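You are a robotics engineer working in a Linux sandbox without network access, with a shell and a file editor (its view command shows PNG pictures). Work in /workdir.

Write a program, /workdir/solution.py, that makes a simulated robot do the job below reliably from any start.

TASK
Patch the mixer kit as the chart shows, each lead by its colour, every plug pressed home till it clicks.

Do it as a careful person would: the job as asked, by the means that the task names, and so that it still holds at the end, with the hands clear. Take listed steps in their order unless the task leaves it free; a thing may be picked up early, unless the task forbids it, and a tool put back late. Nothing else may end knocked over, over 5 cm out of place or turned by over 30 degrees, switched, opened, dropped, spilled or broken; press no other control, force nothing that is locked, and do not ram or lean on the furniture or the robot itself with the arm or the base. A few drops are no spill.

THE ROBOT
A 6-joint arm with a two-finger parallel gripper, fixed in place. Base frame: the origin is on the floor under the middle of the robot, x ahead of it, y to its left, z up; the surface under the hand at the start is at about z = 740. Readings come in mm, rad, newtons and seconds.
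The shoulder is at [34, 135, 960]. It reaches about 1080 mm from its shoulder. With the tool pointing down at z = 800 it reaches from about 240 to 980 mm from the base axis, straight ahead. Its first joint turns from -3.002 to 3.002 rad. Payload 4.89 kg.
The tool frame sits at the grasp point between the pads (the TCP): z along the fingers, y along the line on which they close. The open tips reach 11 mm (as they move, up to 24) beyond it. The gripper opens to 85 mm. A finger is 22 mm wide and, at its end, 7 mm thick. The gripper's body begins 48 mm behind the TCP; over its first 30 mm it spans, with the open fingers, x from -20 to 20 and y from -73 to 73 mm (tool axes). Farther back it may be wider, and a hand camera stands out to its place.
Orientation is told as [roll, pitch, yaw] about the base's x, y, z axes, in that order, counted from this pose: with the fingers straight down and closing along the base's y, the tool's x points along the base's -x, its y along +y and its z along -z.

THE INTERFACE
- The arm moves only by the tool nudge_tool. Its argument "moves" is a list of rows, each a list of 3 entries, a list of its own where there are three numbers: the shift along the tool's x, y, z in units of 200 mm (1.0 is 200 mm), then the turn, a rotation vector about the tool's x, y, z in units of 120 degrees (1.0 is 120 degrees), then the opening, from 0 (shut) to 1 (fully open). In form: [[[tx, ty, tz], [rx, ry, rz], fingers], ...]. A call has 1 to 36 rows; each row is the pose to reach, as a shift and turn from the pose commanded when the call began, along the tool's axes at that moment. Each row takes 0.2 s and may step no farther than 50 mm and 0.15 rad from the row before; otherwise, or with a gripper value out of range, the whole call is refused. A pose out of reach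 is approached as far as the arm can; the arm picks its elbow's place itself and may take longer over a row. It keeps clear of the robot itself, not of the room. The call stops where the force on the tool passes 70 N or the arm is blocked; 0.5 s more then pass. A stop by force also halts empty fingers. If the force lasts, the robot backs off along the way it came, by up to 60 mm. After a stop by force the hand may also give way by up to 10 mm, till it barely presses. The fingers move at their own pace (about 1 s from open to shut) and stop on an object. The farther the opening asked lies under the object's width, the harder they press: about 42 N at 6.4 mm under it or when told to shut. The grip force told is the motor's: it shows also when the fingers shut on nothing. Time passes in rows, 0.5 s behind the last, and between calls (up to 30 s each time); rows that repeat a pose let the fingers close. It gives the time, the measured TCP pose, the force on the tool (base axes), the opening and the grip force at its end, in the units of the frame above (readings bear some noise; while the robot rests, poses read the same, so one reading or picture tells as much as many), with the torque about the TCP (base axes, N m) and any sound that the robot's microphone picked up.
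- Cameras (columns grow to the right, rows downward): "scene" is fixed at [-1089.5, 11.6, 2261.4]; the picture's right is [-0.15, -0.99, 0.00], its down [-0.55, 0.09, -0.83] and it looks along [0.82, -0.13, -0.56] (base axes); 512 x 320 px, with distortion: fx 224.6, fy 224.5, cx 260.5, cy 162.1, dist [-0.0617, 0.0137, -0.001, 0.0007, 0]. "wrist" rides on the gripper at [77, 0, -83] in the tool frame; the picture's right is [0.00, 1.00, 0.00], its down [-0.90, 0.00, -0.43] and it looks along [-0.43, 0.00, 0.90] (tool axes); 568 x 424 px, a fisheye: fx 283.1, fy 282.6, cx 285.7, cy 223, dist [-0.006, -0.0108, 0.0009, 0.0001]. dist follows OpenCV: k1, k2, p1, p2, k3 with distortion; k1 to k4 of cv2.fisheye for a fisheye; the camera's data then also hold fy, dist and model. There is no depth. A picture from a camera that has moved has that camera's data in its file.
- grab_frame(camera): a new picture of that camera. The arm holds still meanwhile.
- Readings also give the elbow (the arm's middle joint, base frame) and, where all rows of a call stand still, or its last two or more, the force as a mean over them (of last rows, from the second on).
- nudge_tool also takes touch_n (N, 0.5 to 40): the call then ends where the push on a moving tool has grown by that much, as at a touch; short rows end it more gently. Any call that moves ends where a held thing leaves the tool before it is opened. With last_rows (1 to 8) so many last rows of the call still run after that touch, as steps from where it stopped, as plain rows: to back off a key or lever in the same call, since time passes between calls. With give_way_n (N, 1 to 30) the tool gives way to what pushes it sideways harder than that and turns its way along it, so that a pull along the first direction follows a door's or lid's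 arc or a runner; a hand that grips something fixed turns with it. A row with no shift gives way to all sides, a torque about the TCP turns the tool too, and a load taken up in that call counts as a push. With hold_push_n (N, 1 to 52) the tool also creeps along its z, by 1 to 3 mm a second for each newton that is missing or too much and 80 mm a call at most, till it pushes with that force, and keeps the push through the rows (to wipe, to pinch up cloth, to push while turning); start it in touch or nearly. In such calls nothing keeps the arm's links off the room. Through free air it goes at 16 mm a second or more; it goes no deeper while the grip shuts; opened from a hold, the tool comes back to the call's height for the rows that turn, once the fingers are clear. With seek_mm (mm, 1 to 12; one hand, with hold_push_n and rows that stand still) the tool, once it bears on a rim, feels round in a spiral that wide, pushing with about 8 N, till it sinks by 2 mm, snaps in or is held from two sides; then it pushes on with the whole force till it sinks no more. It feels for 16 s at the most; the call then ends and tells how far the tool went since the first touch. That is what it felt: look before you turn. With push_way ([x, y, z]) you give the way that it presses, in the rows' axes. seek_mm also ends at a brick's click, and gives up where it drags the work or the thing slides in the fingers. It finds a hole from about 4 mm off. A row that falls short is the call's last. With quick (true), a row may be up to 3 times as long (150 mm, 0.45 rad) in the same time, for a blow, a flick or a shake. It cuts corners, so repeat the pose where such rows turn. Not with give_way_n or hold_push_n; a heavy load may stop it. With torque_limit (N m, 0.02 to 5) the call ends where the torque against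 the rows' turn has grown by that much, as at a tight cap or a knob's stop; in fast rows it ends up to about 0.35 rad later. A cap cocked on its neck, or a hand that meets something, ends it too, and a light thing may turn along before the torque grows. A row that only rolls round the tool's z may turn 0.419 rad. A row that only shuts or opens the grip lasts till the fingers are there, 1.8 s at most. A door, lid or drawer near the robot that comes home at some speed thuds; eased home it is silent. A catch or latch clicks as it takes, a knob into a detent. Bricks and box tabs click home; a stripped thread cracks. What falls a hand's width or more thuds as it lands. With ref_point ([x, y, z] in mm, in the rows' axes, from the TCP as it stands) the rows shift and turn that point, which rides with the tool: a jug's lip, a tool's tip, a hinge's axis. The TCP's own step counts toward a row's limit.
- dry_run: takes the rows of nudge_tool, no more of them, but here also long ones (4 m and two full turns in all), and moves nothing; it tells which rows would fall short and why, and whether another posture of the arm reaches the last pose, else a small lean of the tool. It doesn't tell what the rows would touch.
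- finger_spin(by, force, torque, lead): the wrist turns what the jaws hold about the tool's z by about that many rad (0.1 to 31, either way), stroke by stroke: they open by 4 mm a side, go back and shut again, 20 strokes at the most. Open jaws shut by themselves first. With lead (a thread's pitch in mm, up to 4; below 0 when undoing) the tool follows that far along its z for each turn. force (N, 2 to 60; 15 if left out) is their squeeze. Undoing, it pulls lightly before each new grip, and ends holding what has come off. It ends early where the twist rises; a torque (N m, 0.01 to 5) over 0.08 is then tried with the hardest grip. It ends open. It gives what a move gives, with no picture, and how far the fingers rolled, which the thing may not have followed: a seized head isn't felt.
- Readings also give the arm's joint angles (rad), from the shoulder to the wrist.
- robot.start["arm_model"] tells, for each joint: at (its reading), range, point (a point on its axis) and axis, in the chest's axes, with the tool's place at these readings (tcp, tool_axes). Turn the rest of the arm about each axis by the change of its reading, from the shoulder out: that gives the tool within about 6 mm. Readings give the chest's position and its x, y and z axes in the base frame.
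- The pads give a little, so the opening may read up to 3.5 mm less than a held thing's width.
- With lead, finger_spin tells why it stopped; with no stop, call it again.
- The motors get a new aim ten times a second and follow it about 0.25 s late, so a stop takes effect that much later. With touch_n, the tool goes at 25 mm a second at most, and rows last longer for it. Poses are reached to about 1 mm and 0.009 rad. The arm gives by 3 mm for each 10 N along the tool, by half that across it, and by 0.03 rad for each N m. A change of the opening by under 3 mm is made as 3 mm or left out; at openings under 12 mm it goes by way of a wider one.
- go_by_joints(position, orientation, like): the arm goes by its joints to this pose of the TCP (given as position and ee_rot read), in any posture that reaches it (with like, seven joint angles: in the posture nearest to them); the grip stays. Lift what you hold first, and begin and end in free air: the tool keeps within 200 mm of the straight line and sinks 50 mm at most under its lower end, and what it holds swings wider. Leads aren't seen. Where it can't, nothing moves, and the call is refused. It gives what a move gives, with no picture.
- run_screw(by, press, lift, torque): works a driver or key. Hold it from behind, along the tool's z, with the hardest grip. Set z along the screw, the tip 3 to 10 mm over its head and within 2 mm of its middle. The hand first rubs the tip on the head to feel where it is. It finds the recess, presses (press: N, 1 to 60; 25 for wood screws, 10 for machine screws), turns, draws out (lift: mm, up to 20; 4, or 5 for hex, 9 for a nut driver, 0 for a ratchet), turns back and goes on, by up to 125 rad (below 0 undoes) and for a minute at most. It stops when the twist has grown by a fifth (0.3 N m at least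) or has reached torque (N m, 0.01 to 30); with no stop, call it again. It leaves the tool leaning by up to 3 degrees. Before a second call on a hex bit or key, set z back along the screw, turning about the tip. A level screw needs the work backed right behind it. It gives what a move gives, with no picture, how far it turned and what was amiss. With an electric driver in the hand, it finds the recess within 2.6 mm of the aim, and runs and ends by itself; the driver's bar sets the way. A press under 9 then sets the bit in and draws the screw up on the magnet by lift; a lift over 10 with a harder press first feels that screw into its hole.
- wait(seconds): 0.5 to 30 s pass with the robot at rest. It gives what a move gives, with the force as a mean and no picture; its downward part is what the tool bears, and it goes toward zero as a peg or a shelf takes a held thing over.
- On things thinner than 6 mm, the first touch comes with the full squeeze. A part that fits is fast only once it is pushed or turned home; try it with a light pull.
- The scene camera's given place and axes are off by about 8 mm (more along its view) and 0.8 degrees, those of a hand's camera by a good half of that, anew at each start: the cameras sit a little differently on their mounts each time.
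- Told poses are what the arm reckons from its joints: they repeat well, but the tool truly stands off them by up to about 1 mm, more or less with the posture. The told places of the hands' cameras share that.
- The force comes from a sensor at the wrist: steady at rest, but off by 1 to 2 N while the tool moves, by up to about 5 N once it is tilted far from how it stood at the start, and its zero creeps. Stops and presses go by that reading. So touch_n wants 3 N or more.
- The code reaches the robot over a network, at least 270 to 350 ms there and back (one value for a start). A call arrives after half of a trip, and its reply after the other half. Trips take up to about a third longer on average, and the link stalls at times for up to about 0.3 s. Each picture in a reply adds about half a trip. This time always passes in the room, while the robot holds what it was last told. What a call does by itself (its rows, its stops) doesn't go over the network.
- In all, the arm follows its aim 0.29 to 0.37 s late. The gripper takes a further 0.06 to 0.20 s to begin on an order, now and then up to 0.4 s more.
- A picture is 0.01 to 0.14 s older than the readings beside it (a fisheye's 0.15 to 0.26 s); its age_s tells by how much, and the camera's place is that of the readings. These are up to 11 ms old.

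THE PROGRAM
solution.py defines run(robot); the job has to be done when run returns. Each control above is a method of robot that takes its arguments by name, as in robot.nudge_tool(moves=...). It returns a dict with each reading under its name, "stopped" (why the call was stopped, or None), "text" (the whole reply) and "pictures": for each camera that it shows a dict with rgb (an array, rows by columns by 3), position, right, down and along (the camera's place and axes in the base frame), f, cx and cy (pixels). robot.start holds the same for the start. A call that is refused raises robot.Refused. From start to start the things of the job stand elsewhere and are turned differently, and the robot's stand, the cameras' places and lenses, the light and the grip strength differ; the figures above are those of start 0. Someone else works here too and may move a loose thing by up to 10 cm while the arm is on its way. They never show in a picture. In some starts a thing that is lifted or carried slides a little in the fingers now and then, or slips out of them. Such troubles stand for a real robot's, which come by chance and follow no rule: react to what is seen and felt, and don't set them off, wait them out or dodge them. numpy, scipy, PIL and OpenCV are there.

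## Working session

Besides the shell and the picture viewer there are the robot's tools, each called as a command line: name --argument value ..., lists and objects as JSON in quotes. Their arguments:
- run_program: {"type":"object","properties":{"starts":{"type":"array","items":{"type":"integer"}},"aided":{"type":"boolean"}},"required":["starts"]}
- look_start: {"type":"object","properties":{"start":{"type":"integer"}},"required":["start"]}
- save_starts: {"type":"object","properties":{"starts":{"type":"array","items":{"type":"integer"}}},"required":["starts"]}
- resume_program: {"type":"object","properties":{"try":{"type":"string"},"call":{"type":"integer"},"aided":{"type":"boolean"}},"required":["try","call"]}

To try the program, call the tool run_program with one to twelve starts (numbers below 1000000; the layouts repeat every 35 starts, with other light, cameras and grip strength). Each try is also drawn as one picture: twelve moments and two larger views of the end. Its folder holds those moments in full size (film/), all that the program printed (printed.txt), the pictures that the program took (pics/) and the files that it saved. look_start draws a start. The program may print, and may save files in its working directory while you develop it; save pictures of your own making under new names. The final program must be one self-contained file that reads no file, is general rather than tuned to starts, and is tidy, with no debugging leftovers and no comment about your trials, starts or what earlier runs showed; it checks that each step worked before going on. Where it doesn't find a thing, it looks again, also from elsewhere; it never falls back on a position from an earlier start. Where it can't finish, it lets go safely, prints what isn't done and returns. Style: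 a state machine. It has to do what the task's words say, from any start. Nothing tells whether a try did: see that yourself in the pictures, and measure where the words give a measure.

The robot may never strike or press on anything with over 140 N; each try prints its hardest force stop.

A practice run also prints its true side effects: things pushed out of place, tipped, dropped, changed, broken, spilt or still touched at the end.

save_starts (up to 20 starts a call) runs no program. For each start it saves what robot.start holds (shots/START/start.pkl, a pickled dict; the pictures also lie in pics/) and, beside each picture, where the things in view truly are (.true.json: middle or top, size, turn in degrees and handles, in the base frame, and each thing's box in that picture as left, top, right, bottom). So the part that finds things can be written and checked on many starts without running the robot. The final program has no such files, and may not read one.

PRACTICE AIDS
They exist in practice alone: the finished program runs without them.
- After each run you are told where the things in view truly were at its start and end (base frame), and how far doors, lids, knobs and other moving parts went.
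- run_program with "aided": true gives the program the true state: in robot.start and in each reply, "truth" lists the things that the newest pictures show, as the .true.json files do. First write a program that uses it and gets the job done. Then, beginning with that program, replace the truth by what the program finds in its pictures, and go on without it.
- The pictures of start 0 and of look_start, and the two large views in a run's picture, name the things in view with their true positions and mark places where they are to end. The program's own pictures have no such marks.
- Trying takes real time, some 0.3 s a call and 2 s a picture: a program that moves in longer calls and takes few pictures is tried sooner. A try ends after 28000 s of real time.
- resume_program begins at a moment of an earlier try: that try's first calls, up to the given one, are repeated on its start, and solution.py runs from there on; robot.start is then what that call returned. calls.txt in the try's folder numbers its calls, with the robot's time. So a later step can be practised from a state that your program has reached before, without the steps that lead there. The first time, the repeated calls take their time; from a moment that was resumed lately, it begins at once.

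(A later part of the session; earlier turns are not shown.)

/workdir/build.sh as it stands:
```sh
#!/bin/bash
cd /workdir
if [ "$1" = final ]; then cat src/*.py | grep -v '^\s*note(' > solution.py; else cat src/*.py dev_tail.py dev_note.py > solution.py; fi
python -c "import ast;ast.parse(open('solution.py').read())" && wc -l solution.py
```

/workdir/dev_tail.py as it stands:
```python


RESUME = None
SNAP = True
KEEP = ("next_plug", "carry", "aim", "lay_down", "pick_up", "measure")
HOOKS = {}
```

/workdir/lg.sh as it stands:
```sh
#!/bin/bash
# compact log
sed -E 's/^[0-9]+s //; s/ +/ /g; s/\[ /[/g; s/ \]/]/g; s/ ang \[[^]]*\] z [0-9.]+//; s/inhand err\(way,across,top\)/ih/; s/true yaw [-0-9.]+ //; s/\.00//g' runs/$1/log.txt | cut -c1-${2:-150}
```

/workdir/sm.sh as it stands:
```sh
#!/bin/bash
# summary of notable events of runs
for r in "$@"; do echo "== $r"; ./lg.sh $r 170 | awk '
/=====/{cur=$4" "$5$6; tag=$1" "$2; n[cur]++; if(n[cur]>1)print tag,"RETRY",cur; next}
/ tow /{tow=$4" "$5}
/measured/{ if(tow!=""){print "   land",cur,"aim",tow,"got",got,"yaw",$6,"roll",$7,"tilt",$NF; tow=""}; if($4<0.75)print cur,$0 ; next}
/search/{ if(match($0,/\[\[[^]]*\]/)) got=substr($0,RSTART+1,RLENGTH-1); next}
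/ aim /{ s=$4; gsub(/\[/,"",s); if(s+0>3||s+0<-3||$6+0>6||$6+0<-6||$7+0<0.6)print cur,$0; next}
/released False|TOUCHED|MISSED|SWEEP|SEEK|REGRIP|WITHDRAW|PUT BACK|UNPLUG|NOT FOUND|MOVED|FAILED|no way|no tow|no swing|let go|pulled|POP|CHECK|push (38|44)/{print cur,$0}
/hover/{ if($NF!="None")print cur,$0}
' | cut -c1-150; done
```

```bash
cd /workdir && cat src/40_room.py src/45_grasps.py src/47_held.py
```

```text
# ---------------------------------------------------------------- keeping clear

# Blocks of the kit: from u, to u, from v, to v, height.
BOXES = np.array([(-30, 30, -35, 35, 40), (50, 110, -35, 35, 40), (130, 190, -35, 35, 40), (211, 281, -35, 35, 40),
                  (302, 362, -35, 35, 40), (22, 310, 84, 160, 52)], float)
BLOCKS = np.vstack([BOXES, BOARD])
CANOPY = np.array([[-100.0, 460.0, -70.0, 200.0, 190.0]])
STAND_RADIUS, STAND_TOP = 235.0, 815.0
NO_SPHERES = np.zeros((0, 4))


@functools.lru_cache(maxsize=None)
def hand_spheres(gap):
    """Spheres (x, y, z, radius in the tool frame) that cover the hand, the wrist and the camera."""
    half = gap / 2
    tip = math.sqrt(57.15 ** 2 - (half - 5) ** 2) - 33.15
    finger = [(x, half + 3.25, tip - z, 3.25) for x in (-7.75, 0, 7.75) for z in (3.25, 10)]
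    finger += [(x, half + 6, tip - z, 6) for x in (-6, 6) for z in (17, 26)]
    finger += [(x, y, z, 12) for x in (-8, 8) for y, z in ((half + 9, -24), (half + 21, -36), (51, -64))]
    spheres = [(x, side * y, z, r) for x, y, z, r in finger for side in (-1, 1)]
    spheres += [(*(41 * heading(k * math.pi / 4))[:2], -96, 16) for k in range(8)]
    spheres += [(0, -20, -68, 24), (0, 20, -68, 24), (0, 0, -140, 50), (0, 0, -190, 50), (0, 0, -HAND_LENGTH, 72)]
    spheres += [(79, 0, -90, 24), (58, 0, -100, 18)]
    return np.array(spheres, float)


def arm_spheres(pose, joints):
    """Spheres (base frame) that cover the first wrist joint and the forearm, and those of the shoulder and upper arm."""
    p, R = pose
    q0, side, link = arm_plane(p, R[:, 2])
    wrist = p - HAND_LENGTH * R[:, 2] - WRIST_LINK * link
    end = wrist - SIDE_OFFSET * side
    upper = UPPER_ARM * (math.cos(joints[1]) * UP + math.sin(joints[1]) * heading(q0))
    outer = [wrist] + [end + t * (SHOULDER + upper - end) for t in (0, 0.25, 0.5)]
    inner = [SHOULDER, SHOULDER - 100 * UP] + [SHOULDER + SIDE_OFFSET * side + t * upper for t in np.linspace(0, 1, 6)]
    return [np.array([[*point, 72.0] for point in points]) for points in (outer, inner)]


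def placed(spheres, pose):
    return np.column_stack([pose[0] + spheres[:, :3] @ pose[1].T, spheres[:, 3]])


def gap_between(a, b):
    """Smallest gap between two sets of spheres."""
    if len(a) == 0 or len(b) == 0:
        return math.inf
    return float(np.min(np.linalg.norm(a[:, None, :3] - b[None, :, :3], axis=2) - a[:, 3:] - b[:, 3]))


def plug_spheres(plug):
    radius = plug.shape["height"] / 2
    aside = plug.shape["width"] / 2 - radius
    spheres = [(x, y, radius) for x in (-5, -11, -17, -23) for y in (-aside, aside)] + [(5, -aside, 4), (5, aside, 4), (-33, 0, 4)]
    return np.array([[*plug.world([x, y, 0.0]), r] for x, y, r in spheres])


def plug_litter(plugs):
    return np.vstack([NO_SPHERES] + [plug_spheres(plug) for plug in plugs])


def cable_litter(views, plug, table):
    """Small spheres wherever several views agree on a lead's colour near a plug, but for the plug and its own cable."""
    way, across = heading(plug.angles[0]), heading(plug.angles[0] + math.pi / 2)
    points = np.vstack([grid(at_height(plug.along(-40.0), table + z), way, across, 54, 30, 2.0) for z in (2, 6, 10, 14)])
    behind, aside = (plug.face - points) @ way, np.abs((points - plug.face) @ across)
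    shown = np.array([view.shows(points) for view in views])
    litter = [NO_SPHERES]
    for colour in LEADS:
        alike = np.array([view.sample(points, likeness(view, colour)) > 0.5 for view in views])
        own = np.where(behind < 34, plug.breadth / 2 + 3, 5 + 0.15 * (behind - 34)) if colour in (plug.colour, "black") else 0
        filled = np.all(alike | ~shown, axis=0) & (shown.sum(axis=0) >= 2) & (aside >= own)
        litter.append(np.column_stack([points[filled], np.ones(filled.sum())]))
    return np.vstack(litter)


class Room:
    """The things that the arm must not touch."""

    def __init__(self, kit):
        self.kit, self.chart = kit, None
        self.seated, self.seated_spheres = {}, NO_SPHERES

    def block_gaps(self, points, blocks=BLOCKS):
        q = self.kit.local(points)[:, None]
        out = np.stack([np.maximum(blocks[:, 0] - q[..., 0], q[..., 0] - blocks[:, 1]),
                        np.maximum(blocks[:, 2] - q[..., 1], q[..., 1] - blocks[:, 3]), q[..., 2] - blocks[:, 4]], -1)
        return np.min(np.linalg.norm(np.maximum(out, 0), axis=-1) + np.minimum(out.max(axis=-1), 0), axis=1)

    def chart_gaps(self, points):
        """Distance from the chart's wedge, or from all the room that it may take while it is not located."""
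        chart, half = self.chart, CHART_SIZE[0] / 2
        if chart is None:
            chart, half = Chart(*self.kit.world([160, 185, 0])[:2], self.kit.pose[3], self.kit.table), half + 110
        q = points - chart.foot
        out = np.column_stack([np.abs(q @ chart.across) - half, q @ cross(chart.across, chart.slope),
                               q[:, 2] - CHART_SIZE[1] * math.cos(CHART_LEAN)])
        return np.maximum(out.max(axis=1), np.linalg.norm(np.maximum(out[:, [0, 2]], 0), axis=1) + np.minimum(
            out[:, [0, 2]].max(axis=1), 0)) - 8

    def clearance(self, pose, gap, canopy=False):
        """The arm's smallest gap to the kit, the chart and the table (mm); far below zero if out of reach."""
        joints = joints_for(*pose)
        if joints is None:
            return -1000.0
        hand, (forearm, upper_arm) = placed(hand_spheres(gap), pose), arm_spheres(pose, joints)
        spheres = np.vstack([hand, forearm])
        points, radii = spheres[:, :3], spheres[:, 3]
        gaps = [points[:, 2] - self.kit.table + np.where(radii < 10, 2.0, 0), self.chart_gaps(points),
                self.block_gaps(points, np.vstack([BLOCKS, CANOPY]) if canopy else BLOCKS),
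                np.maximum(np.hypot(points[:, 0], points[:, 1]) - STAND_RADIUS, points[:, 2] - STAND_TOP)]
        return min(float(np.min(gaps - radii)), gap_between(hand, upper_arm), gap_between(spheres, self.seated_spheres))

    def seat(self, socket, colour):
        self.seated[socket] = colour
        self._stand_columns()

    def unseat(self, socket):
        del self.seated[socket]
        self._stand_columns()

    def _stand_columns(self):
        """Cover the seated plugs with spheres; the stiff start of the cable counts with the plug."""
        self.seated_spheres = np.array([[*(self.kit.socket(socket) + z * UP), r] for socket in self.seated
                                        for z, r in ((8, 10), (21, 10), (35, 6), (44, 4))]).reshape(-1, 4)

    def support(self, point):
        """Height of what is under a point."""
        u, v, _ = self.kit.local(point)
        under = (BLOCKS[:, 0] < u) & (u < BLOCKS[:, 1]) & (BLOCKS[:, 2] < v) & (v < BLOCKS[:, 3])
        return self.kit.table + BLOCKS[under, 4].max(initial=0.0)

    def in_sight(self, eye, points):
        lines = points[:, None] + np.linspace(0.04, 0.6, 20)[:, None] * (eye - points)[:, None]
        return self.block_gaps(lines.reshape(-1, 3), BOXES).min() > 0

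    def mask(self, view, colour):
        """The pixels in which the kit, the chart or a seated plug could pass for a loose plug of a colour."""
        t = np.linspace(0, 1, 9)
        square = np.array([(a, b) for a in t for b in t if a in (0, 1) or b in (0, 1)])
        boxes = {"black": BOXES, "blue": BOXES[3:4]}.get(colour, [])
        solids = [self.kit.world([(u0 - 2 + a * (u1 - u0 + 4), v0 - 2 + b * (v1 - v0 + 14), z)
                                  for a, b in square for z in (BOARD[4], top + 1)]) for u0, u1, v0, v1, top in boxes]
        for socket in (name for name, seated in self.seated.items() if seated == colour):
            solids.append(self.kit.socket(socket) + [13 * heading(a * 2 * math.pi) + z * UP for a in t for z in (0, 42)])
        if self.chart is not None:
            solids.append(self.chart.at((square[:, 0] - 0.5) * CHART_SIZE[0], square[:, 1] * CHART_SIZE[1]))
        mask = np.zeros(view.rgb.shape[:2], np.uint8)
        for points in solids:
            cv2.fillConvexPoly(mask, cv2.convexHull(np.round(view.project(points)).astype(np.int32)), 1)
        return mask > 0


# ---------------------------------------------------------------- grasps

PAD_CORNER = np.array([-11.0, 0.0, 24.0])
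PLUG_IN_TILTS = np.radians([60, 55, 50, 45])
MOVING_TILTS = np.radians([30, 15, 0, 45, -15])

CABLE_HOLDS = (64.0, 80.0)

# Where a lead's free plug is set down, seen from the socket of its first plug: degrees from u, and distance.
LANDINGS = ((-72, 305), (-90, 290), (-60, 320), (-108, 305), (-50, 330), (-120, 320))


class Grasp:
    """A hold on a lying plug from above, with the hand leaning back over the cable by tilt.

    With a tilt near 60 degrees the nose stands out beyond the fingers, so that it can be plugged in.
    A turned hand has its camera on the cable's side."""

    def __init__(self, plug, tilt, play=8.0, aside=0.0, turned=False, back=None, roll=0.0, rise=0.0):
        self.plug, self.tilt, self.manner = plug, tilt, (play, aside, turned, back, roll, rise)
        self.by_cable = back is not None and back > BODY_LENGTH + BOOT_LENGTH
        self.breadth = CABLE if self.by_cable else plug.breadth
        self.gap = self.breadth + 2 * play
        across = turn(roll * plug.way) @ unit(cross(UP, plug.way))
        top = cross(plug.way, across)
        R = np.column_stack([math.cos(tilt) * plug.way + math.sin(tilt) * top, -across,
                             math.sin(tilt) * plug.way - math.cos(tilt) * top])
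        back = 5 + 22 * math.cos(tilt) if back is None else back
        corner = PAD_CORNER * [math.copysign(1, tilt + 1e-6), 1, 1]
        p = plug.along(-back + (22 if tilt < 0 else 0)) - (plug.depth / 2 - 1.2 - rise) * top - R @ corner
        self.pose = (p + aside * across, R * [-1, -1, 1] if turned else R)
        self.axes = self.pose[1].T @ np.column_stack([plug.way, across, top])
        self.face = self.pose[1].T @ (plug.face - p)

    def above(self, height):
        """The pose on the way in, at some height over the plug's upper side."""
        return self.pose[0] + height * self.pose[1] @ self.axes[:, 2], self.pose[1]

    def onto(self, plug):
        """The same grasp for a better measure of the plug."""
        return Grasp(plug, self.tilt, *self.manner)

    def taken_at(self, pose):
        """Note where the hand really closed; the fingers bring the plug to their middle."""
        self.face = pose[1].T @ (self.plug.face - pose[0]) * [1, 0, 1]

    def after(self, slip):
        """The hold once the plug has slipped by (slide, lift, pivot)."""
        grasp = copy.copy(self)
        grasp.face, grasp.axes = self.face + self.axes @ slipped(np.zeros(3), *slip), self.axes @ turn([0, -slip[2], 0])
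        return grasp

    def tip(self, pose):
        return pose[0] + pose[1] @ (self.face + self.plug.shape["nose"] * self.axes[:, 0])

    def holding(self, face, way, top):
        """The tool's pose that puts the plug's face at a place, its nose along way and its upper side toward top."""
        R = np.column_stack([way, cross(top, way), top]) @ self.axes.T
        return face - R @ self.face, R

    def over(self, mouth, side, height):
        """The tool's pose with the plug upright and its tip at a height over a socket's mouth."""
        return self.holding(mouth + (height + self.plug.shape["nose"]) * UP, -UP, heading(side))


def backed_off(pose, distance):
    return pose[0] - distance * pose[1][:, 2], pose[1]


def raised(pose, height):
    return pose[0] + height * UP, pose[1]


def lifted(pose, level):
    return at_height(pose[0], max(pose[0][2], level)), pose[1]


def roomiest_grasp(room, plug, litter, tilt, turned=False, back=None):
    """The grasp with this tilt whose fingers keep best off the litter (spheres), and by how much; or (None, -inf)."""
    best = (None, -math.inf)
    roll = float(np.clip(plug.cant, -0.35, 0.35)) if abs(plug.cant) > 0.2 else 0.0
    for play, aside in ((8, 0), (5, 0), (6, 3), (6, -3), (3, 0))[bool(roll):]:
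        grasps = (Grasp(plug, tilt, play, aside, turned, back, roll, rise) for rise in ((1.5, 3.0) if roll else (0.0,)))
        grasp = next((g for g in grasps if all(room.clearance(g.above(up), g.gap) >= 0 for up in (0, 25, 70))), None)
        if grasp is None:
            continue
        free = min(gap_between(placed(hand_spheres(gap), grasp.pose), litter) for gap in (grasp.gap, grasp.gap - play))
        if free > best[1] + 1:
            best = (grasp, free)
        if free > 2:
            break
    return best


def plugging_side(room, grasp, socket):
    """The best (cost, bearing) toward which the hand can lean as it plugs in, or None.

    A flat plug has to lie along its slot."""
    kit, plug = room.kit, grasp.plug
    if plug.kind == "bnc":
        sides = np.arange(12) * math.pi / 6
    else:
        sides = np.array([0, math.pi]) + (0 if plug.on_edge else math.pi / 2)
    costs = np.abs(wrap(sides - math.radians(LEANS[socket]))) + 0.01 * np.cos(sides)
    for cost, side in sorted(zip(costs, kit.pose[3] + sides)):
        poses = [grasp.over(kit.socket(socket), side, height) for height in (-plug.shape["nose"], 20, 60, 110)]
        if all(room.clearance(pose, round(grasp.gap)) > 0 for pose in poses):
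            return cost, side
    return None


def plan_plugging(room, plug, litter, socket):
    """The best (cost, grasp) that takes a plug from where it lies into a socket, or None."""
    plans = []
    for tilt in PLUG_IN_TILTS:
        grasp, free = roomiest_grasp(room, plug, litter, tilt)
        side = plugging_side(room, grasp, socket) if free >= 0 else None
        if side is not None:
            plans.append((side[0] + 4 * (PLUG_IN_TILTS[0] - tilt) + 0.2 * max(0, 2 - free), grasp))
    return min(plans, key=lambda plan: plan[0], default=None)


def moving_grasps(room, plug, litter, failures):
    """The (cost, grasp), the best first, that can take a plug only to lay it elsewhere.

    They hold it by its body or by its cable; each failure shifts the choice to the next hold."""
    grasps = []
    for hold, back in enumerate((None,) + CABLE_HOLDS):
        for rank, (tilt, turned) in enumerate(itertools.product(MOVING_TILTS, (False, True))):
            grasp, free = roomiest_grasp(room, plug, litter, tilt, turned, back or 15 + 11 * math.cos(tilt))
            if grasp is not None:
                slant = 0.05 * rank if back is None else abs(tilt)
                grasps.append(((hold - max(0, failures - 1)) % 3 + slant + 0.3 * max(0, 2 - free) + 3 * (free < 0), grasp))
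        if grasps and min(cost for cost, _ in grasps) < 1:
            break
    return sorted(grasps, key=lambda item: item[0])


def landing_places(room, colour, socket, neighbours):
    """Places on the table in front of a socket for the other plug of its lead, nose outward, the best first."""
    kit, shape = room.kit, SHAPES[LEADS[colour]]
    places = []
    for rank, (degrees, distance) in enumerate(LANDINGS):
        out = kit.pose[3] + math.radians(degrees)
        face = at_height(kit.socket(socket), kit.table + shape["height"] / 2) + distance * heading(out)
        plug = Plug(colour, face, [out, 0, 0])
        crowd = min([np.linalg.norm(other.middle - plug.middle) for other in neighbours], default=math.inf)
        places.append((rank + max(0, 90 - crowd) / 15, plug))
    return [plug for _, plug in sorted(places, key=lambda place: place[0])]


def laying_places(room, plug, socket, neighbours):
    """Places in front of a socket for a plug whose lead is loose, the best first."""
    kit = room.kit
    anchor = kit.local(kit.socket(socket))
    pointing = 0.0 if kit.local(plug.face)[0] < anchor[0] else math.pi
    places = []
    for u, v, swing in itertools.product((0, -50, 50, -100, 100), (-170, -130, -210), (0, 0.4, -0.4, math.pi)):
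        laid = Plug(plug.colour, kit.world([anchor[0] + u, v, plug.depth / 2]), [kit.pose[3] + pointing + swing, 0, 0])
        crowd = min([np.linalg.norm(other.middle - laid.middle) for other in neighbours], default=math.inf)
        places.append((abs(u) / 100 + abs(v + 130) / 100 + abs(swing) + max(0, 70 - crowd) / 15, laid))
    return [laid for _, laid in sorted(places, key=lambda place: place[0])]


def plan_laying(room, grasps, neighbours, socket, tether):
    """The best (grasp, plug as laid) that brings a plug to where it can be taken for plugging in, or None."""
    plug = grasps[0].plug
    if tether is None:
        places = laying_places(room, plug, socket, neighbours)
    else:
        places = [Plug(plug.colour, place.along(-50.0), place.angles)
                  for place in landing_places(room, plug.colour, tether, neighbours)]
    for laid in places:
        for grasp in grasps:
            pose = grasp.holding(laid.face, laid.way, UP)
            if all(room.clearance(raised(pose, up), round(grasp.gap)) > 0 for up in (5, 70)):
                if plan_plugging(room, laid, plug_litter(neighbours), socket) is not None:
                    return grasp, laid
                break
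    return None


# ---------------------------------------------------------------- the plug in the hand

GRIP_CENTRE = np.array([-20.0, 0.0, 0.0])


def cross_edges(plug):
    """Edges across a held plug that the camera sees: the kind of contrast, and points right of the plug's middle."""
    if plug.kind == "bnc":
        return [("any", [(9.8, 0.5, 3.8), (9.8, 1.5, 3.6)]), ("deeper", [(-12.0, 3.5, 6.1), (-12.0, 5.0, 4.9)]),
                ("lighter", [(-27.1, 1.0, 6.9), (-27.1, 3.0, 6.3)])]
    top, nose_top = plug.depth / 2, HOLES[plug.kind][0 if plug.on_edge else 1] / 2 - 0.8
    return [("any", [(plug.shape["nose"] - 0.2, y, nose_top) for y in (0.5, 2.0)]),
            ("deeper", [(-0.3, y, top - 0.2) for y in (0.5, 2.0)]), ("lighter", [(-26.5, y, top) for y in (1.0, 3.5)])]


def row_contrasts(view):
    """From 0 to 1, how sharply the picture changes from one row to the next, for each kind of contrast."""
    tone = cv2.GaussianBlur(np.log(view.rgb.astype(np.float32) + 20), (0, 0), sigmaX=1.2, sigmaY=0.6)
    slopes = {"any": np.linalg.norm(np.gradient(tone, axis=0), axis=2),
              "deeper": np.maximum(-np.gradient(tone.min(axis=2), axis=0), 0),
              "lighter": np.maximum(np.gradient(tone.max(axis=2), axis=0), 0)}
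    return {kind: slope / (0.04 + ndimage.maximum_filter1d(slope, 5, axis=0)) for kind, slope in slopes.items()}


def slipped(point, slide, lift, pivot):
    """A point of the plug (plug frame) after the plug has moved between the pads."""
    x, y, z = point - GRIP_CENTRE
    c, s = np.cos(pivot), np.sin(pivot)
    return GRIP_CENTRE + np.stack([slide + c * x - s * z, y + 0 * slide, lift + s * x + c * z], axis=-1)


def find_slip(view, grasp):
    """How the held plug has moved between the pads, as (slide, lift, pivot), and how well the picture bears that out."""
    p, R = view.pose
    origin, axes = p + R @ grasp.face, R @ grasp.axes
    contrasts, shifts = row_contrasts(view), np.arange(-60, 60.1, 0.25)
    edges = []
    for kind, half in cross_edges(grasp.plug):
        points = np.vstack([half, np.array(half) * [1, -1, 1]])
        u, v = view.project(origin + points @ axes.T).T
        profile = ndimage.map_coordinates(contrasts[kind], np.broadcast_arrays(v[:, None] + shifts, u[:, None]), order=1)
        edges.append((points.mean(axis=0), profile.mean(axis=0)))
    best = np.zeros(3)
    for reach, step in (((12, 5, 0.7), (0.25, 1.0, 0.025)), ((1.2, 1.5, 0.06), (0.1, 0.15, 0.006))):
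        slip = np.meshgrid(*[b + np.arange(-round(r / s), round(r / s) + 1) * s for b, r, s in zip(best, reach, step)])
        match = np.mean([np.interp(view.project(origin + slipped(point, *slip) @ axes.T)[..., 1]
                                   - view.project(origin + axes @ point)[1], shifts, profile)
                         for point, profile in edges], axis=0)
        rarity = sum(cost * np.log1p((s / usual) ** 2) for s, cost, usual in zip(slip, (0.02, 0.04, 0.03), (1.2, 1.0, 0.05)))
        at = np.unravel_index(np.argmax(match - rarity), match.shape)
        best = np.array([s[at] for s in slip])
    return best, float(match[at])


def find_mouth(view, kit, socket, side):
    """The line of sight to a socket's hole, judged by the part of its plate that a plug above it leaves in view."""
    pitch, reach, centre = 0.4, 4.0, kit.socket(socket) + 5 * heading(side)
    axes = (heading(side + math.pi / 2), heading(side))
    pattern = socket_pattern(SOCKETS[socket][0], kit.local(grid(centre, *axes, 17.2, 12, pitch)) - SOCKETS[socket][1])
    patch = view.sample(grid(centre, *axes, 17.2 + reach, 12 + reach, pitch))[..., 0]
    quality, at = match_pattern(patch, pattern)
    shift = at * pitch - reach
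    return unit(kit.socket(socket) + shift[0] * axes[0] + shift[1] * axes[1] - view.place) if quality > 0.6 else None
```

```bash
cd /workdir && cat src/35_plugs.py src/30_chart.py; ./build.sh
```

```text
# ---------------------------------------------------------------- plugs

# Plug frame: origin in the middle of the body's front face, x toward the nose, y along the body's width.
BODY_LENGTH, BOOT_LENGTH, CABLE = 28.0, 12.0, 4.2
SHAPES = {
    "bnc": {"width": 14.0, "height": 14.0, "nose": 10.0, "colour_ends": -12.0},
    "hdmi": {"width": 20.0, "height": 12.0, "nose": 9.0, "colour_ends": 0.0},
    "rj45": {"width": 15.0, "height": 13.0, "nose": 13.0, "colour_ends": 0.0},
}


def ring(x, radius):
    a = np.arange(16) * math.pi / 8
    return np.column_stack([np.full(16, x), radius * np.cos(a), radius * np.sin(a)])


def coloured_parts(kind):
    """Corner points of the plug's coloured convex parts: its body and its boot."""
    shape = SHAPES[kind]
    if kind == "bnc":
        body = np.vstack([ring(x, shape["width"] / 2) for x in (shape["colour_ends"], -BODY_LENGTH)])
    else:
        half = np.array([BODY_LENGTH, shape["width"], shape["height"]]) / 2
        signs = np.array([[x, y, z] for x in (-1, 1) for y in (-1, 1) for z in (-1, 1)])
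        body = np.vstack([signs * (half - 1.0 + np.eye(3)[k]) for k in range(3)]) - [half[0], 0, 0]
    return body, np.vstack([ring(-BODY_LENGTH, 4.4), ring(-BODY_LENGTH - BOOT_LENGTH, 2.4)])


class Plug:
    def __init__(self, colour, face, angles):
        """angles: bearing of the nose, its dip under the level, and the roll about the plug's length."""
        self.colour, self.kind = colour, LEADS[colour]
        self.shape = SHAPES[self.kind]
        self.face, self.angles = np.array(face, float), np.array(angles, float)
        self.axes = turn(UP * angles[0]) @ turn([0, angles[1], 0]) @ turn([angles[2], 0, 0])
        self.way = self.axes[:, 0]
        self.middle = self.along(-BODY_LENGTH / 2)
        self.on_edge = abs(math.sin(angles[2])) > math.sqrt(0.5)
        self.cant = wrap(4 * angles[2]) / 4
        self.breadth, self.depth = [self.shape[key] for key in ("width", "height")[::-1 if self.on_edge else 1]]

    def along(self, x):
        return self.face + np.multiply.outer(x, self.way)

    def world(self, local):
        return self.face + np.asarray(local) @ self.axes.T


def plug_stencils(kind):
    """Weights that score a plan of a colour (1 mm a pixel) for a plug, at each of 36 bearings."""
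    shape = SHAPES[kind]
    half, front = shape["width"] / 2, shape["colour_ends"]
    p = grid(np.zeros(2), np.array([1.0, 0.0]), np.array([0.0, 1.0]), 32, 32, 1.0)
    stencils = []
    for angle in np.arange(36) * math.pi / 18:
        x = p @ heading(angle)[:2] + (front - BODY_LENGTH) / 2
        y = np.abs(p @ heading(angle + math.pi / 2)[:2])
        rear = -BODY_LENGTH - x
        zones = [(0.7, (x < front - 1) & (rear < -1) & (y < half - 1)),
                 (0.3, (rear > 0) & (rear < 16) & (y < 3.5 - 0.14 * rear)),
                 (-0.35, (x > front + 2.5) & (x < front + 11) & (y < half)),
                 (-0.35, (x < front) & (rear < 0) & (y > half + 2) & (y < half + 5)),
                 (-0.3, (rear > 3.5) & (rear < 14) & (y > 6) & (y < half + 4))]
        stencils.append(sum(weight * zone / zone.sum() for weight, zone in zones).astype(np.float32))
    return stencils


STENCILS = {kind: plug_stencils(kind) for kind in SHAPES}


def spot_plugs(view, colour, kit, centre, reach, level=0.0, hidden=None):
    """Plugs of a colour that lie within reach of a centre, roughly, as (score, plug), the clearest first."""
    shape = SHAPES[LEADS[colour]]
    points = grid(at_height(centre, kit.table + level + shape["height"] / 2), kit.u, kit.v, reach, reach, 1.0)
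    image = likeness(view, colour)
    if hidden is not None:
        image = np.where(hidden, np.float32(0), image)
    seen = view.shows(points)
    plan = view.sample(points, image) * seen
    depth = cv2.distanceTransform((plan > 0.5).astype(np.uint8), cv2.DIST_L2, 5)
    cores = (depth > 4.6) & (depth == ndimage.maximum_filter(depth, 7)) & (ndimage.maximum_filter(depth, 21) < 19)
    padded = np.pad(plan, 42)
    found = []
    for row, col in np.argwhere(cores):
        window = padded[row:row + 85, col:col + 85]
        scores = np.array([cv2.matchTemplate(window, stencil, cv2.TM_CCORR) for stencil in STENCILS[LEADS[colour]]])
        k, down, right = np.unravel_index(scores.argmax(), scores.shape)
        yaw = kit.pose[3] + k * math.pi / 18
        middle = points[row, col] + (right - 10) * kit.u + (down - 10) * kit.v
        plug = Plug(colour, middle + heading(yaw) * (BODY_LENGTH - shape["colour_ends"]) / 2, [yaw, 0, 0])
        if scores.max() > 0.55 and view.shows(plug.along(np.array([-42.0, 4.0]))).all():
            found.append((float(scores.max()), plug))
    return distinct(found)


def distinct(found):
    kept = []
    for score, plug in sorted(found, key=lambda item: -item[0]):
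        if all(np.linalg.norm(plug.along(-18.0) - other.along(-18.0)) > 12 for _, other in kept):
            kept.append((score, plug))
    return kept


def outline_marks(view, image, plug, reach):
    """Points on the plug's outline (plug frame), the outline's normals, and the pixels where the colour ends."""
    parts = coloured_parts(plug.kind)
    hulls = [view.project(plug.world(part)).astype(np.float32) for part in parts]
    points, normals = [], []
    for part, pixels, other in zip(parts, hulls, hulls[::-1]):
        order, cover = cv2.convexHull(pixels, returnPoints=False).ravel(), cv2.convexHull(other)
        lengths = np.linalg.norm(pixels[np.roll(order, -1)] - pixels[order], axis=1)
        ends = np.cumsum(lengths)
        for s in np.arange(0.5, ends[-1], max(2.0, ends[-1] / 60)):
            i = np.searchsorted(ends, s)
            a, b, t = order[i], order[(i + 1) % len(order)], 1 - (ends[i] - s) / lengths[i]
            pixel, edge = pixels[a] + t * (pixels[b] - pixels[a]), (pixels[b] - pixels[a]) / lengths[i]
            point = part[a] + t * (part[b] - part[a])
            if point[0] > 0.5 - BODY_LENGTH - BOOT_LENGTH and cv2.pointPolygonTest(cover, pixel.tolist(), True) < -1.5:
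                points.append(point)
                normals.append([edge[1], -edge[0]])
    points, normals = np.array(points), np.array(normals)
    steps = np.arange(-reach - 2, reach + 2.1, 0.5)
    start = view.project(plug.world(points))
    lines = (start[:, None] + steps[None, :, None] * normals[:, None]).astype(np.float32)
    profile = cv2.remap(image, lines[..., 0], lines[..., 1], cv2.INTER_LINEAR)
    fall = profile[:, :-8] - profile[:, 8:]
    best = np.argmax(fall * (1 - 0.3 * np.abs(steps[4:-4]) / reach), axis=1)
    near = np.take_along_axis(profile, best[:, None] + np.arange(9), axis=1)
    drop = np.maximum(near[:, :-1] - near[:, 1:], 0) + 1e-6
    offset = steps[best] + drop @ (0.25 + 0.5 * np.arange(8)) / drop.sum(axis=1)
    good = (fall[np.arange(len(best)), best] > 0.45) & view.shows(plug.world(points))
    return points[good], normals[good], (start + offset[:, None] * normals)[good], len(points)


def fit_plug(views, plug, firmness):
    """Fit a plug's outline to pictures; firmness weighs its height and dip against change.

    Returns the plug and the share of its outline that the pictures bear out."""
    images = [likeness(view, plug.colour) for view in views]
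    first = plug
    weights = np.array([0.02, 0.02, firmness, 0.5, 30 * firmness, 2.0 if plug.kind != "bnc" else 100.0])

    def moved(x):
        trial = Plug(first.colour, np.zeros(3), first.angles + x[3:])
        return Plug(first.colour, first.along(-20.0) + x[:3] + 20 * trial.way, trial.angles)

    x = np.zeros(7)
    for reach in (9, 6, 3, 2):
        marks = [outline_marks(view, image, plug, reach) for view, image in zip(views, images)]

        def misses(x):
            trial = moved(x[:6])
            gaps = [np.sum((view.project(trial.world(points)) - pixels) * normals, axis=1) + x[6]
                    for view, (points, normals, pixels, _) in zip(views, marks)]
            return np.concatenate(gaps + [weights * x[:6], [2.0 * x[6]]])

        fit = least_squares(misses, x, loss="soft_l1", f_scale=0.6, x_scale=[1, 1, 1, 0.05, 0.05, 0.1, 1], max_nfev=15)
        x, plug = fit.x, moved(fit.x[:6])
    return plug, np.sum(np.abs(fit.fun[:-7]) < 1.0) / sum(mark[3] for mark in marks)


def fit_any_roll(views, plug):
    """The best fit of a plug that may lie flat, canted or on its edge; flat is the likeliest."""
    plug, share = fit_plug(views, plug, 0.05)
    fits = [(share + 0.04, plug)]
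    for roll in () if plug.kind == "bnc" else (-0.6, 0.6, math.pi / 2):
        rolled = Plug(plug.colour, plug.face, [*plug.angles[:2], roll])
        fits.append(fit_plug(views, rolled, 0.05)[::-1])
    note("  rolls", [(round(s, 2), round(math.degrees(p.angles[2]))) for s, p in fits])
    return max(fits, key=lambda fit: fit[0])[::-1]


def level_by_parallax(plug, view, others):
    """The plug, spotted on the table in one view, moved along that line of sight to where other views show it."""
    sight = unit(view.place - plug.middle)
    shifts = np.arange(0.0, 62.0, 2.0)[:, None] * sight / sight[2]
    spine = plug.along(np.linspace(plug.shape["colour_ends"] - 3, -BODY_LENGTH, 6))
    rim = [plug.world([[x, y, 0.0] for x in (-16.0, -24.0)]) for y in (-3.0, 3.0)]
    points = shifts[:, None] + np.vstack([spine, *rim])
    scores = np.mean([other.sample(points, likeness(other, plug.colour)).mean(axis=1) for other in others], axis=0)
    return Plug(plug.colour, plug.face + shifts[np.argmax(scores - shifts[:, 2] / 200)], plug.angles)


def settled(plug, table):
    """A plug that was measured as all but flat on the table is flat on it."""
    level = table + plug.depth / 2
    if abs(plug.middle[2] - level) > 1.2 or abs(plug.angles[1]) > 0.045:
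        return plug
    return Plug(plug.colour, at_height(plug.face, level), plug.angles * [1, 0, 1])

# ---------------------------------------------------------------- colours

HUES = {"red": (2.0, 16.0, 0.42), "yellow": (55.0, 11.0, 0.45), "green": (122.0, 35.0, 0.27), "blue": (218.0, 22.0, 0.42)}
LEADS = {"red": "bnc", "yellow": "bnc", "blue": "bnc", "black": "hdmi", "green": "rj45"}


def ramp(x, low, high):
    return np.clip((x - low) / (high - low), 0.0, 1.0)


def likeness(view, colour):
    """Per pixel, from 0 to 1, how much the picture has a lead's colour."""
    hue, saturation, value = cv2.split(cv2.cvtColor(view.balanced(), cv2.COLOR_RGB2HSV))
    if colour == "black":
        return ramp(value, 0.72, 0.38) * ramp(saturation * value, 0.2, 0.1)
    middle, spread, least = HUES[colour]
    off = np.abs((hue - middle + 180) % 360 - 180)
    return ramp(off, spread + 3, spread - 3) * ramp(saturation, least - 0.17, least + 0.17) * ramp(value, 0.06, 0.14)


# ---------------------------------------------------------------- the chart

# The card leans back; places on it are (across, up the slope) from the middle of its lower edge.
CHART_SIZE, CHART_LEAN, CHART_FOOT = (420.0, 300.0), math.radians(30), 5.0
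CHART_ROWS = 203.0 - 44.5 * np.arange(5)
BAR_HALF_LENGTH = 71.0
GLYPHS = {
    "A": ("..#..", ".#.#.", ".#.#.", ".#.#.", "#####", "#...#", "#...#"),
    "B": ("####.", "#...#", "#...#", "####.", "#...#", "#...#", "####."),
    "C": (".###.", "#...#", "#....", "#....", "#....", "#...#", ".###."),
    "1": ("..#..", "###..", "..#..", "..#..", "..#..", "..#..", "#####"),
    "2": (".###.", "#...#", "....#", "..##.", ".#...", "#....", "#####"),
    "3": (".###.", "#...#", "....#", "..##.", "....#", "#...#", ".###."),
}


class Chart:
    def __init__(self, x, y, yaw, table):
        self.foot = np.array([x, y, table + CHART_FOOT])
        self.across, self.back = heading(yaw), heading(yaw + math.pi / 2)
        self.slope = math.cos(CHART_LEAN) * UP + math.sin(CHART_LEAN) * self.back

    def at(self, across, up):
        return self.foot + np.multiply.outer(across, self.across) + np.multiply.outer(up, self.slope)


def colour_bar(view, colour, kit):
    """End pixels of the chart's bar of a colour: the thickest long straight streak behind the board."""
    labels, count = ndimage.label(likeness(view, colour) > 0.5)
    best = (0, None)
    for label in 1 + np.flatnonzero(np.bincount(labels.ravel())[1:count + 1] > 120):
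        pixels = np.argwhere(labels == label)[:, ::-1].astype(float)
        middle = pixels.mean(axis=0)
        _, spread, axes = np.linalg.svd(pixels - middle, full_matrices=False)
        length, width = spread * math.sqrt(12 / len(pixels))
        behind = kit.local(view.on_level(middle, kit.table))[1] > BOARD[3]
        if behind and 50 < length < 220 and width < 0.15 * length and len(pixels) > best[0]:
            ends = middle + np.outer([-0.5, 0.5], axes[0] * length)
            best = (len(pixels), ends[np.argsort(view.rays(ends) @ kit.u)])
    return best[1]


def locate_chart(view, kit):
    """The chart's pose and the colour of each row from the top, or None."""
    bars = {colour: colour_bar(view, colour, kit) for colour in HUES}
    if any(ends is None for ends in bars.values()):
        return None
    order = sorted(bars, key=lambda colour: -view.rays(bars[colour])[:, 2].sum())
    fits = []
    for black_row in range(5):
        colours = order[:black_row] + ["black"] + order[black_row:]

        def misses(x):
            chart = Chart(*x, kit.table)
            ends = np.array([-BAR_HALF_LENGTH, BAR_HALF_LENGTH])
            return np.concatenate([(view.project(chart.at(ends, np.full(2, up))) - bars[colour]).ravel()
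                                   for colour, up in zip(colours, CHART_ROWS) if colour != "black"])

        fit = least_squares(misses, [*kit.world([160, 240, 0])[:2], kit.pose[3]], loss="soft_l1", x_scale="jac")
        fits.append((np.median(np.abs(fit.fun)), Chart(*fit.x, kit.table), colours))
    miss, chart, colours = min(fits, key=lambda fit: fit[0])
    return (chart, colours) if miss < 2.0 else None


def last_sign_scores(view, chart, side, row, signs):
    """How well the last sign in a row's left (-1) or right (+1) box matches each given sign; None if it is hidden."""
    pitch = 0.4
    points = grid(chart.at(side * 130.0, CHART_ROWS[row] + 6.5), chart.across, -chart.slope, 54.5, 14.5, pitch)
    if not view.shows(points[::12, ::12]).all():
        return None
    grey = view.sample(points).mean(axis=2)
    ink = ramp(grey, np.percentile(grey, 85), np.percentile(grey, 2))
    marks = [box for box in ndimage.find_objects(ndimage.label(ink > 0.5)[0])
             if 9 < (box[0].stop - box[0].start) * pitch < 27 and (box[1].stop - box[1].start) * pitch > 5]
    if not marks:
        return None
    mark = cv2.resize(ink[max(marks, key=lambda box: box[1].stop)], (5, 7), interpolation=cv2.INTER_AREA)
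    return [np.corrcoef(mark.ravel(), [c == "#" for c in "".join(GLYPHS[sign])])[0, 1] for sign in signs]


def read_routes(views, chart, colours):
    """For each lead its front-row socket and its mixer socket, or None if the print is not clear.

    The flat plugs fit one pair of sockets each; the rows of the round ones are read by their last signs."""
    rows = [row for row, colour in enumerate(colours) if LEADS[colour] == "bnc"]
    routes = {colour: [name for name, (kind, _) in SOCKETS.items() if kind == LEADS[colour] != "bnc"] for colour in colours}
    for side, word, signs in ((-1, "CAMERA ", "ABC"), (1, "IN ", "123")):
        readings = [[last_sign_scores(view, chart, side, row, signs) for view in views] for row in rows]
        scores = np.nan_to_num([np.mean([r for r in row if r is not None] or [np.zeros(3)], axis=0) for row in readings])
        (second, _), (best, picks) = sorted((scores[range(3), picks].sum(), picks)
                                            for picks in itertools.permutations(range(3)))[-2:]
        if best < 1.4 or best - second < 0.25:
            return None
        for row, pick in zip(rows, picks):
            routes[colours[row]].append(word + signs[pick])
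    return routes
1783 solution.py
```

run_program --starts '[2,5,6,7]' --aided true

```text
start 2: the program ran to its end; ended at 2325 s after 1799 calls; force stops 1, the hardest at 70 N; side effects: none; picture: runs/025_start2/film.png
truly, at the start (base frame, mm): red lead middle [109.0, 790.0, 743.0]; red plug middle [221.0, 752.0, 747.0], turned -120.0 degrees; yellow lead middle [248.0, 873.0, 743.0]; blue lead middle [72.0, 689.0, 743.0]; blue plug middle [164.0, 615.0, 747.0], turned -118.0 degrees
truly, at the end (base frame, mm): red lead middle [357.0, 582.0, 819.0]; red plug middle [275.0, 566.0, 795.0], turned 143.0 degrees; red plug middle [439.0, 577.0, 807.0], turned 113.0 degrees; yellow lead middle [419.0, 481.0, 818.0]; yellow plug middle [332.0, 509.0, 795.0], turned 124.0 degrees; yellow plug middle [475.0, 540.0, 807.0], turned 45.0 degrees; blue lead middle [459.0, 518.0, 822.0]; blue plug middle [388.0, 453.0, 795.0], turned 135.0 degrees; blue plug middle [402.0, 613.0, 807.0], turned -93.0 degrees; black lead middle [512.0, 428.0, 822.0]; black plug middle [448.0, 392.0, 799.0], turned 135.0 degrees; black plug middle [514.0, 499.0, 809.0], turned 135.0 degrees; green lead middle [504.0, 414.0, 814.0]; green plug middle [510.0, 332.0, 794.0], turned 136.0 degrees; green plug middle [557.0, 458.0, 806.0], turned 136.0 degrees; patch chart middle [601.0, 696.0, 873.0], turned -43.0 degrees
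END 10

start 5: the program ran to its end; ended at 1485 s after 1352 calls; force stops 0; side effects: none; picture: runs/025_start5/film.png
truly, at the start (base frame, mm): red lead middle [153.0, 842.0, 743.0]; red plug middle [226.0, 749.0, 747.0], turned -131.0 degrees; red plug middle [255.0, 782.0, 747.0], turned -131.0 degrees; yellow lead middle [234.0, 872.0, 743.0]; yellow plug middle [316.0, 786.0, 747.0], turned -125.0 degrees; yellow plug middle [342.0, 822.0, 747.0], turned -125.0 degrees; blue lead middle [159.0, 608.0, 743.0]; blue plug middle [203.0, 498.0, 747.0], turned -148.0 degrees; blue plug middle [240.0, 522.0, 747.0], turned -148.0 degrees; black lead middle [806.0, 305.0, 743.0]; black plug middle [698.0, 354.0, 746.0], turned 55.0 degrees; black plug middle [723.0, 390.0, 746.0], turned 55.0 degrees; green lead middle [548.0, 138.0, 743.0]; green plug middle [475.0, 235.0, 746.0], turned 26.0 degrees; green plug middle [514.0, 254.0, 746.0], turned 26.0 degrees
truly, at the end (base frame, mm): red lead middle [325.0, 612.0, 788.0]; red plug middle [311.0, 602.0, 795.0], turned 162.0 degrees; red plug middle [211.0, 529.0, 753.0], turned 120.0 degrees; yellow lead middle [454.0, 522.0, 819.0]; yellow plug middle [367.0, 545.0, 795.0], turned 126.0 degrees; blue lead middle [496.0, 558.0, 837.0]; blue plug middle [424.0, 488.0, 795.0], turned 134.0 degrees; black lead middle [481.0, 534.0, 825.0]; black plug middle [484.0, 428.0, 796.0], turned 136.0 degrees; black plug middle [552.0, 535.0, 808.0], turned -44.0 degrees; green lead middle [622.0, 421.0, 829.0]; green plug middle [592.0, 494.0, 806.0], turned 135.0 degrees; green plug middle [545.0, 367.0, 794.0], turned 135.0 degrees
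Not plugged in: the red lead in IN 2
END 9

start 6: the program ran to its end; ended at 2084 s after 2658 calls; force stops 0; side effects: none; picture: runs/025_start6/film.png
truly, at the start (base frame, mm): red lead middle [219.0, 726.0, 743.0]; red plug middle [290.0, 631.0, 747.0], turned -132.0 degrees; red plug middle [320.0, 663.0, 747.0], turned -133.0 degrees; yellow lead middle [285.0, 782.0, 743.0]; yellow plug middle [389.0, 724.0, 747.0], turned -109.0 degrees; yellow plug middle [403.0, 766.0, 747.0], turned -109.0 degrees; blue lead middle [112.0, 603.0, 743.0]; blue plug middle [202.0, 526.0, 747.0], turned -120.0 degrees; blue plug middle [224.0, 564.0, 747.0], turned -120.0 degrees; black lead middle [842.0, 172.0, 743.0]; black plug middle [735.0, 222.0, 746.0], turned 54.0 degrees; black plug middle [760.0, 258.0, 746.0], turned 54.0 degrees; green lead middle [740.0, 32.0, 743.0]; green plug middle [685.0, 139.0, 746.0], turned 17.0 degrees; green plug middle [727.0, 151.0, 746.0], turned 17.0 degrees
truly, at the end (base frame, mm): red lead middle [442.0, 457.0, 824.0]; red plug middle [346.0, 496.0, 795.0], turned 38.0 degrees; red plug middle [509.0, 507.0, 807.0], turned 55.0 degrees; yellow lead middle [196.0, 384.0, 744.0]; yellow plug middle [308.0, 399.0, 747.0], turned -71.0 degrees; yellow plug middle [304.0, 360.0, 749.0], turned -117.0 degrees; blue lead middle [510.0, 468.0, 824.0]; blue plug middle [459.0, 383.0, 795.0], turned 133.0 degrees; blue plug middle [471.0, 543.0, 807.0], turned -112.0 degrees; black lead middle [528.0, 433.0, 836.0]; black plug middle [520.0, 322.0, 796.0], turned 135.0 degrees; black plug middle [587.0, 429.0, 808.0], turned -45.0 degrees; green lead middle [633.0, 355.0, 813.0]; green plug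 middle [581.0, 261.0, 794.0], turned 135.0 degrees; green plug middle [627.0, 388.0, 806.0], turned 135.0 degrees; patch chart middle [707.0, 658.0, 873.0], turned -39.0 degrees
Not plugged in: the yellow lead in CAMERA B, the yellow lead in IN 3
END 8

start 7: the program ran to its end; ended at 2062 s after 2319 calls; force stops 0; side effects: none; picture: runs/025_start7/film.png
truly, at the start (base frame, mm): red lead middle [250.0, 691.0, 743.0]; red plug middle [309.0, 588.0, 747.0], turned -139.0 degrees; red plug middle [343.0, 617.0, 747.0], turned -140.0 degrees; yellow lead middle [309.0, 753.0, 743.0]; yellow plug middle [406.0, 684.0, 747.0], turned -115.0 degrees; yellow plug middle [424.0, 724.0, 747.0], turned -115.0 degrees; blue lead middle [152.0, 594.0, 743.0]; blue plug middle [224.0, 500.0, 747.0], turned -132.0 degrees; blue plug middle [253.0, 532.0, 747.0], turned -132.0 degrees; black lead middle [924.0, 163.0, 743.0]; black plug middle [808.0, 190.0, 746.0], turned 66.0 degrees; black plug middle [826.0, 231.0, 746.0], turned 66.0 degrees; green lead middle [810.0, 47.0, 743.0]; green plug middle [719.0, 127.0, 746.0], turned 38.0 degrees; green plug middle [754.0, 154.0, 746.0], turned 38.0 degrees
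truly, at the end (base frame, mm): red lead middle [473.0, 412.0, 852.0]; red plug middle [381.0, 460.0, 795.0], turned 45.0 degrees; red plug middle [544.0, 471.0, 807.0], turned 59.0 degrees; yellow lead middle [215.0, 358.0, 744.0]; yellow plug middle [276.0, 249.0, 748.0], turned -128.0 degrees; yellow plug middle [335.0, 322.0, 748.0], turned -129.0 degrees; blue lead middle [462.0, 409.0, 859.0]; blue plug middle [508.0, 508.0, 807.0], turned -64.0 degrees; blue plug middle [494.0, 348.0, 795.0], turned 56.0 degrees; black lead middle [544.0, 384.0, 830.0]; black plug middle [555.0, 287.0, 796.0], turned 133.0 degrees; black plug middle [622.0, 393.0, 808.0], turned -43.0 degrees; green lead middle [644.0, 262.0, 819.0]; green plug middle [616.0, 226.0, 794.0], turned 134.0 degrees; green plug middle [663.0, 352.0, 806.0], turned -45.0 degrees; patch chart middle [733.0, 579.0, 873.0], turned -48.0 degrees
Not plugged in: the yellow lead in CAMERA B, the yellow lead in IN 3
END 8
```

```bash
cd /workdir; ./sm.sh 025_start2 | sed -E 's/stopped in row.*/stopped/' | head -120
```

```text
== 025_start2
green NETWORK #18 c71 no way
green NETWORK #18 c78 no way
green NETWORK #18 c85 no way
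green NETWORK #18 c92 no way
green NETWORK #18 c99 no way
green NETWORK #18 c106 no way
   land green NETWORK aim [426.3 -290.1 got [380. -104.] yaw -81.38 roll 88.83 tilt 82
green NETWORK #20 c117 let go 12.90 stopped
#21 c122 RETRY green NETWORK
black PROGRAM #35 c193 no way
black PROGRAM #35 c200 no way
black PROGRAM #35 c207 no way
black PROGRAM #35 c214 no way
black PROGRAM #35 c221 no way
black PROGRAM #35 c228 no way
black PROGRAM #35 c235 no way
black PROGRAM #35 c242 no way
   land black PROGRAM aim [340.3 -290.1 got [314. -136.] yaw -99.09 roll -0.23 tilt 74
black PROGRAM #38 c254 aim [0.2 -0.1] 8.59 0.75 | ih [1.7 -0.2 -0.8] tilt 5
black PROGRAM #38 c256 WITHDRAW 20 [0.2 -0.1 -1.3]
black PROGRAM #38 c256 PUT BACK False
black PROGRAM #38 c257 let go 20 stopped
#39 c262 RETRY black PROGRAM
black PROGRAM #43 c274 NOT FOUND | [245. -1. 58.] t4 [239. 161. 65.] t104
black PROGRAM #43 c274 UNPLUG ENCODER
black PROGRAM #43 c279 pulled 20 [0. 0. -1.7] None pop
black PROGRAM #44 c286 aim [-3.6 0.] 2.86 0.84 | ih [-2.8 -0.1 1.5] tilt 2
#45 c298 RETRY black PROGRAM
   land black PROGRAM aim [246. -290. got [296. -212.] yaw -136.47 roll -1.75 tilt 90
black PROGRAM #50 c320 MISSED 1
black PROGRAM #51 c328 MISSED 2
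black PROGRAM #52 c335 MISSED 3
black PROGRAM #52 c339 WITHDRAW 20 [0.4 -0.3 -1.4]
black PROGRAM #52 c339 PUT BACK False
black PROGRAM #52 c340 let go 20 None
#53 c345 RETRY black PROGRAM
black PROGRAM #57 c357 NOT FOUND | [243. -2. 56.] t7 [230. 119. 61.] t90
black PROGRAM #57 c357 UNPLUG ENCODER
black PROGRAM #57 c362 pulled 20 [0. -0.2 -1.] None pop
black PROGRAM #58 c370 MISSED 1
   land black PROGRAM aim [406. -277.1 got [296. -212.] yaw 2. roll -5.1] tilt one
black PROGRAM #59 c383 push 38 10.65 [-0.1 2.3] [-0.1 -0.3 36.6] None
black PROGRAM #59 c384 push 44 12.10 [-0.3 2.3] [-0.4 -1.2 42.4] snap
black PROGRAM #60 c390 released False [-0.1 -0.3 -0.7] stopped
#60 c390 RETRY black PROGRAM
black PROGRAM #63 c399 measured 0.67 2 -135.70 108.57 | err [0.3 -1.1 0.6] tilt 90
black PROGRAM #64 c403 TOUCHED [-0.1 0.4 1.] [-0.8 -1.1 1.1]
black PROGRAM #64 c405 no swing
#65 c413 RETRY black PROGRAM
black PROGRAM #69 c427 no swing
black PROGRAM #69 c430 let go 3.30 stopped
#70 c435 RETRY black PROGRAM
black PROGRAM #74 c448 TOUCHED [-0.2 0.9 1.9] [1.7 2.3 1.2]
black PROGRAM #74 c454 let go 11.80 stopped
#75 c459 RETRY black PROGRAM
black PROGRAM #75 c459 UNPLUG ENCODER
black PROGRAM #75 c464 pulled 20 [0.1 -0.2 -1.3] None pop
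black PROGRAM #76 c470 aim [-1.1 -0.3] -9.34 0.79 | ih [0.9 -0.3 -1.9] tilt 10
black PROGRAM #76 c472 WITHDRAW 20 [0.7 -0.7 -1.1]
black PROGRAM #76 c472 PUT BACK True
black PROGRAM #76 c476 let go 20 stopped
#77 c481 RETRY black ENCODER
   land black ENCODER aim [151.7 -290.1 got [228. -289.] yaw 168.96 roll 3.15 tilt 71
yellow CAMERAB #84 c525 no way
yellow CAMERAB #85 c533 no way
   land yellow CAMERAB aim [246. -290. got [-117. 217.] yaw 19.92 roll 0.01 tilt 90
yellow CAMERAB #87 c561 no tow
yellow CAMERAB #87 c588 no way
yellow CAMERAB #87 c588 PUT BACK True
yellow CAMERAB #87 c592 let go 14.40 stopped
#88 c597 RETRY yellow CAMERAB
yellow CAMERAB #92 c637 no tow
yellow CAMERAB #92 c664 no way
yellow CAMERAB #92 c664 PUT BACK True
yellow CAMERAB #92 c667 let go 14.40 stopped
#93 c672 RETRY yellow CAMERAB
yellow IN3 #99 c712 no way
yellow IN3 #99 c719 no way
yellow IN3 #99 c726 no way
yellow IN3 #99 c733 no way
yellow IN3 #99 c740 no way
yellow IN3 #99 c747 no way
yellow IN3 #99 c754 no way
yellow IN3 #99 c761 no way
yellow IN3 #99 c768 no way
yellow IN3 #99 c775 no way
yellow IN3 #101 c788 no way
yellow IN3 #101 c795 no way
   land yellow IN3 aim [80. -290. got [65. -118.] yaw -76.92 roll -0.02 tilt 65
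red CAMERAA #109 c860 no tow
red CAMERAA #109 c887 no way
red CAMERAA #109 c887 PUT BACK True
#110 c894 RETRY red CAMERAA
red CAMERAA #114 c936 no tow
red CAMERAA #114 c963 no way
red CAMERAA #114 c963 PUT BACK True
red CAMERAA #114 c967 let go 14.10 stopped
#115 c972 RETRY red CAMERAA
red CAMERAA #116 c982 no way
red CAMERAA #119 c1032 no tow
red CAMERAA #119 c1059 no way
red CAMERAA #119 c1059 PUT BACK True
red CAMERAA #119 c1062 let go 14.10 stopped
#120 c1067 RETRY red CAMERAA
red CAMERAA #124 c1120 no tow
red CAMERAA #124 c1147 no way
red CAMERAA #124 c1147 PUT BACK True
red CAMERAA #124 c1150 let go 14.40 stopped
#125 c1155 RETRY red CAMERAA
red CAMERAA #126 c1165 no way
red CAMERAA #129 c1215 no tow
red CAMERAA #129 c1242 no way
red CAMERAA #129 c1242 PUT BACK True
red CAMERAA #129 c1245 let go 14.10 stopped
#130 c1250 RETRY red CAMERAA
red CAMERAA #134 c1303 no tow
red CAMERAA #134 c1330 no way
red CAMERAA #134 c1330 PUT BACK True
red CAMERAA #134 c1333 let go 14.10 stopped
```

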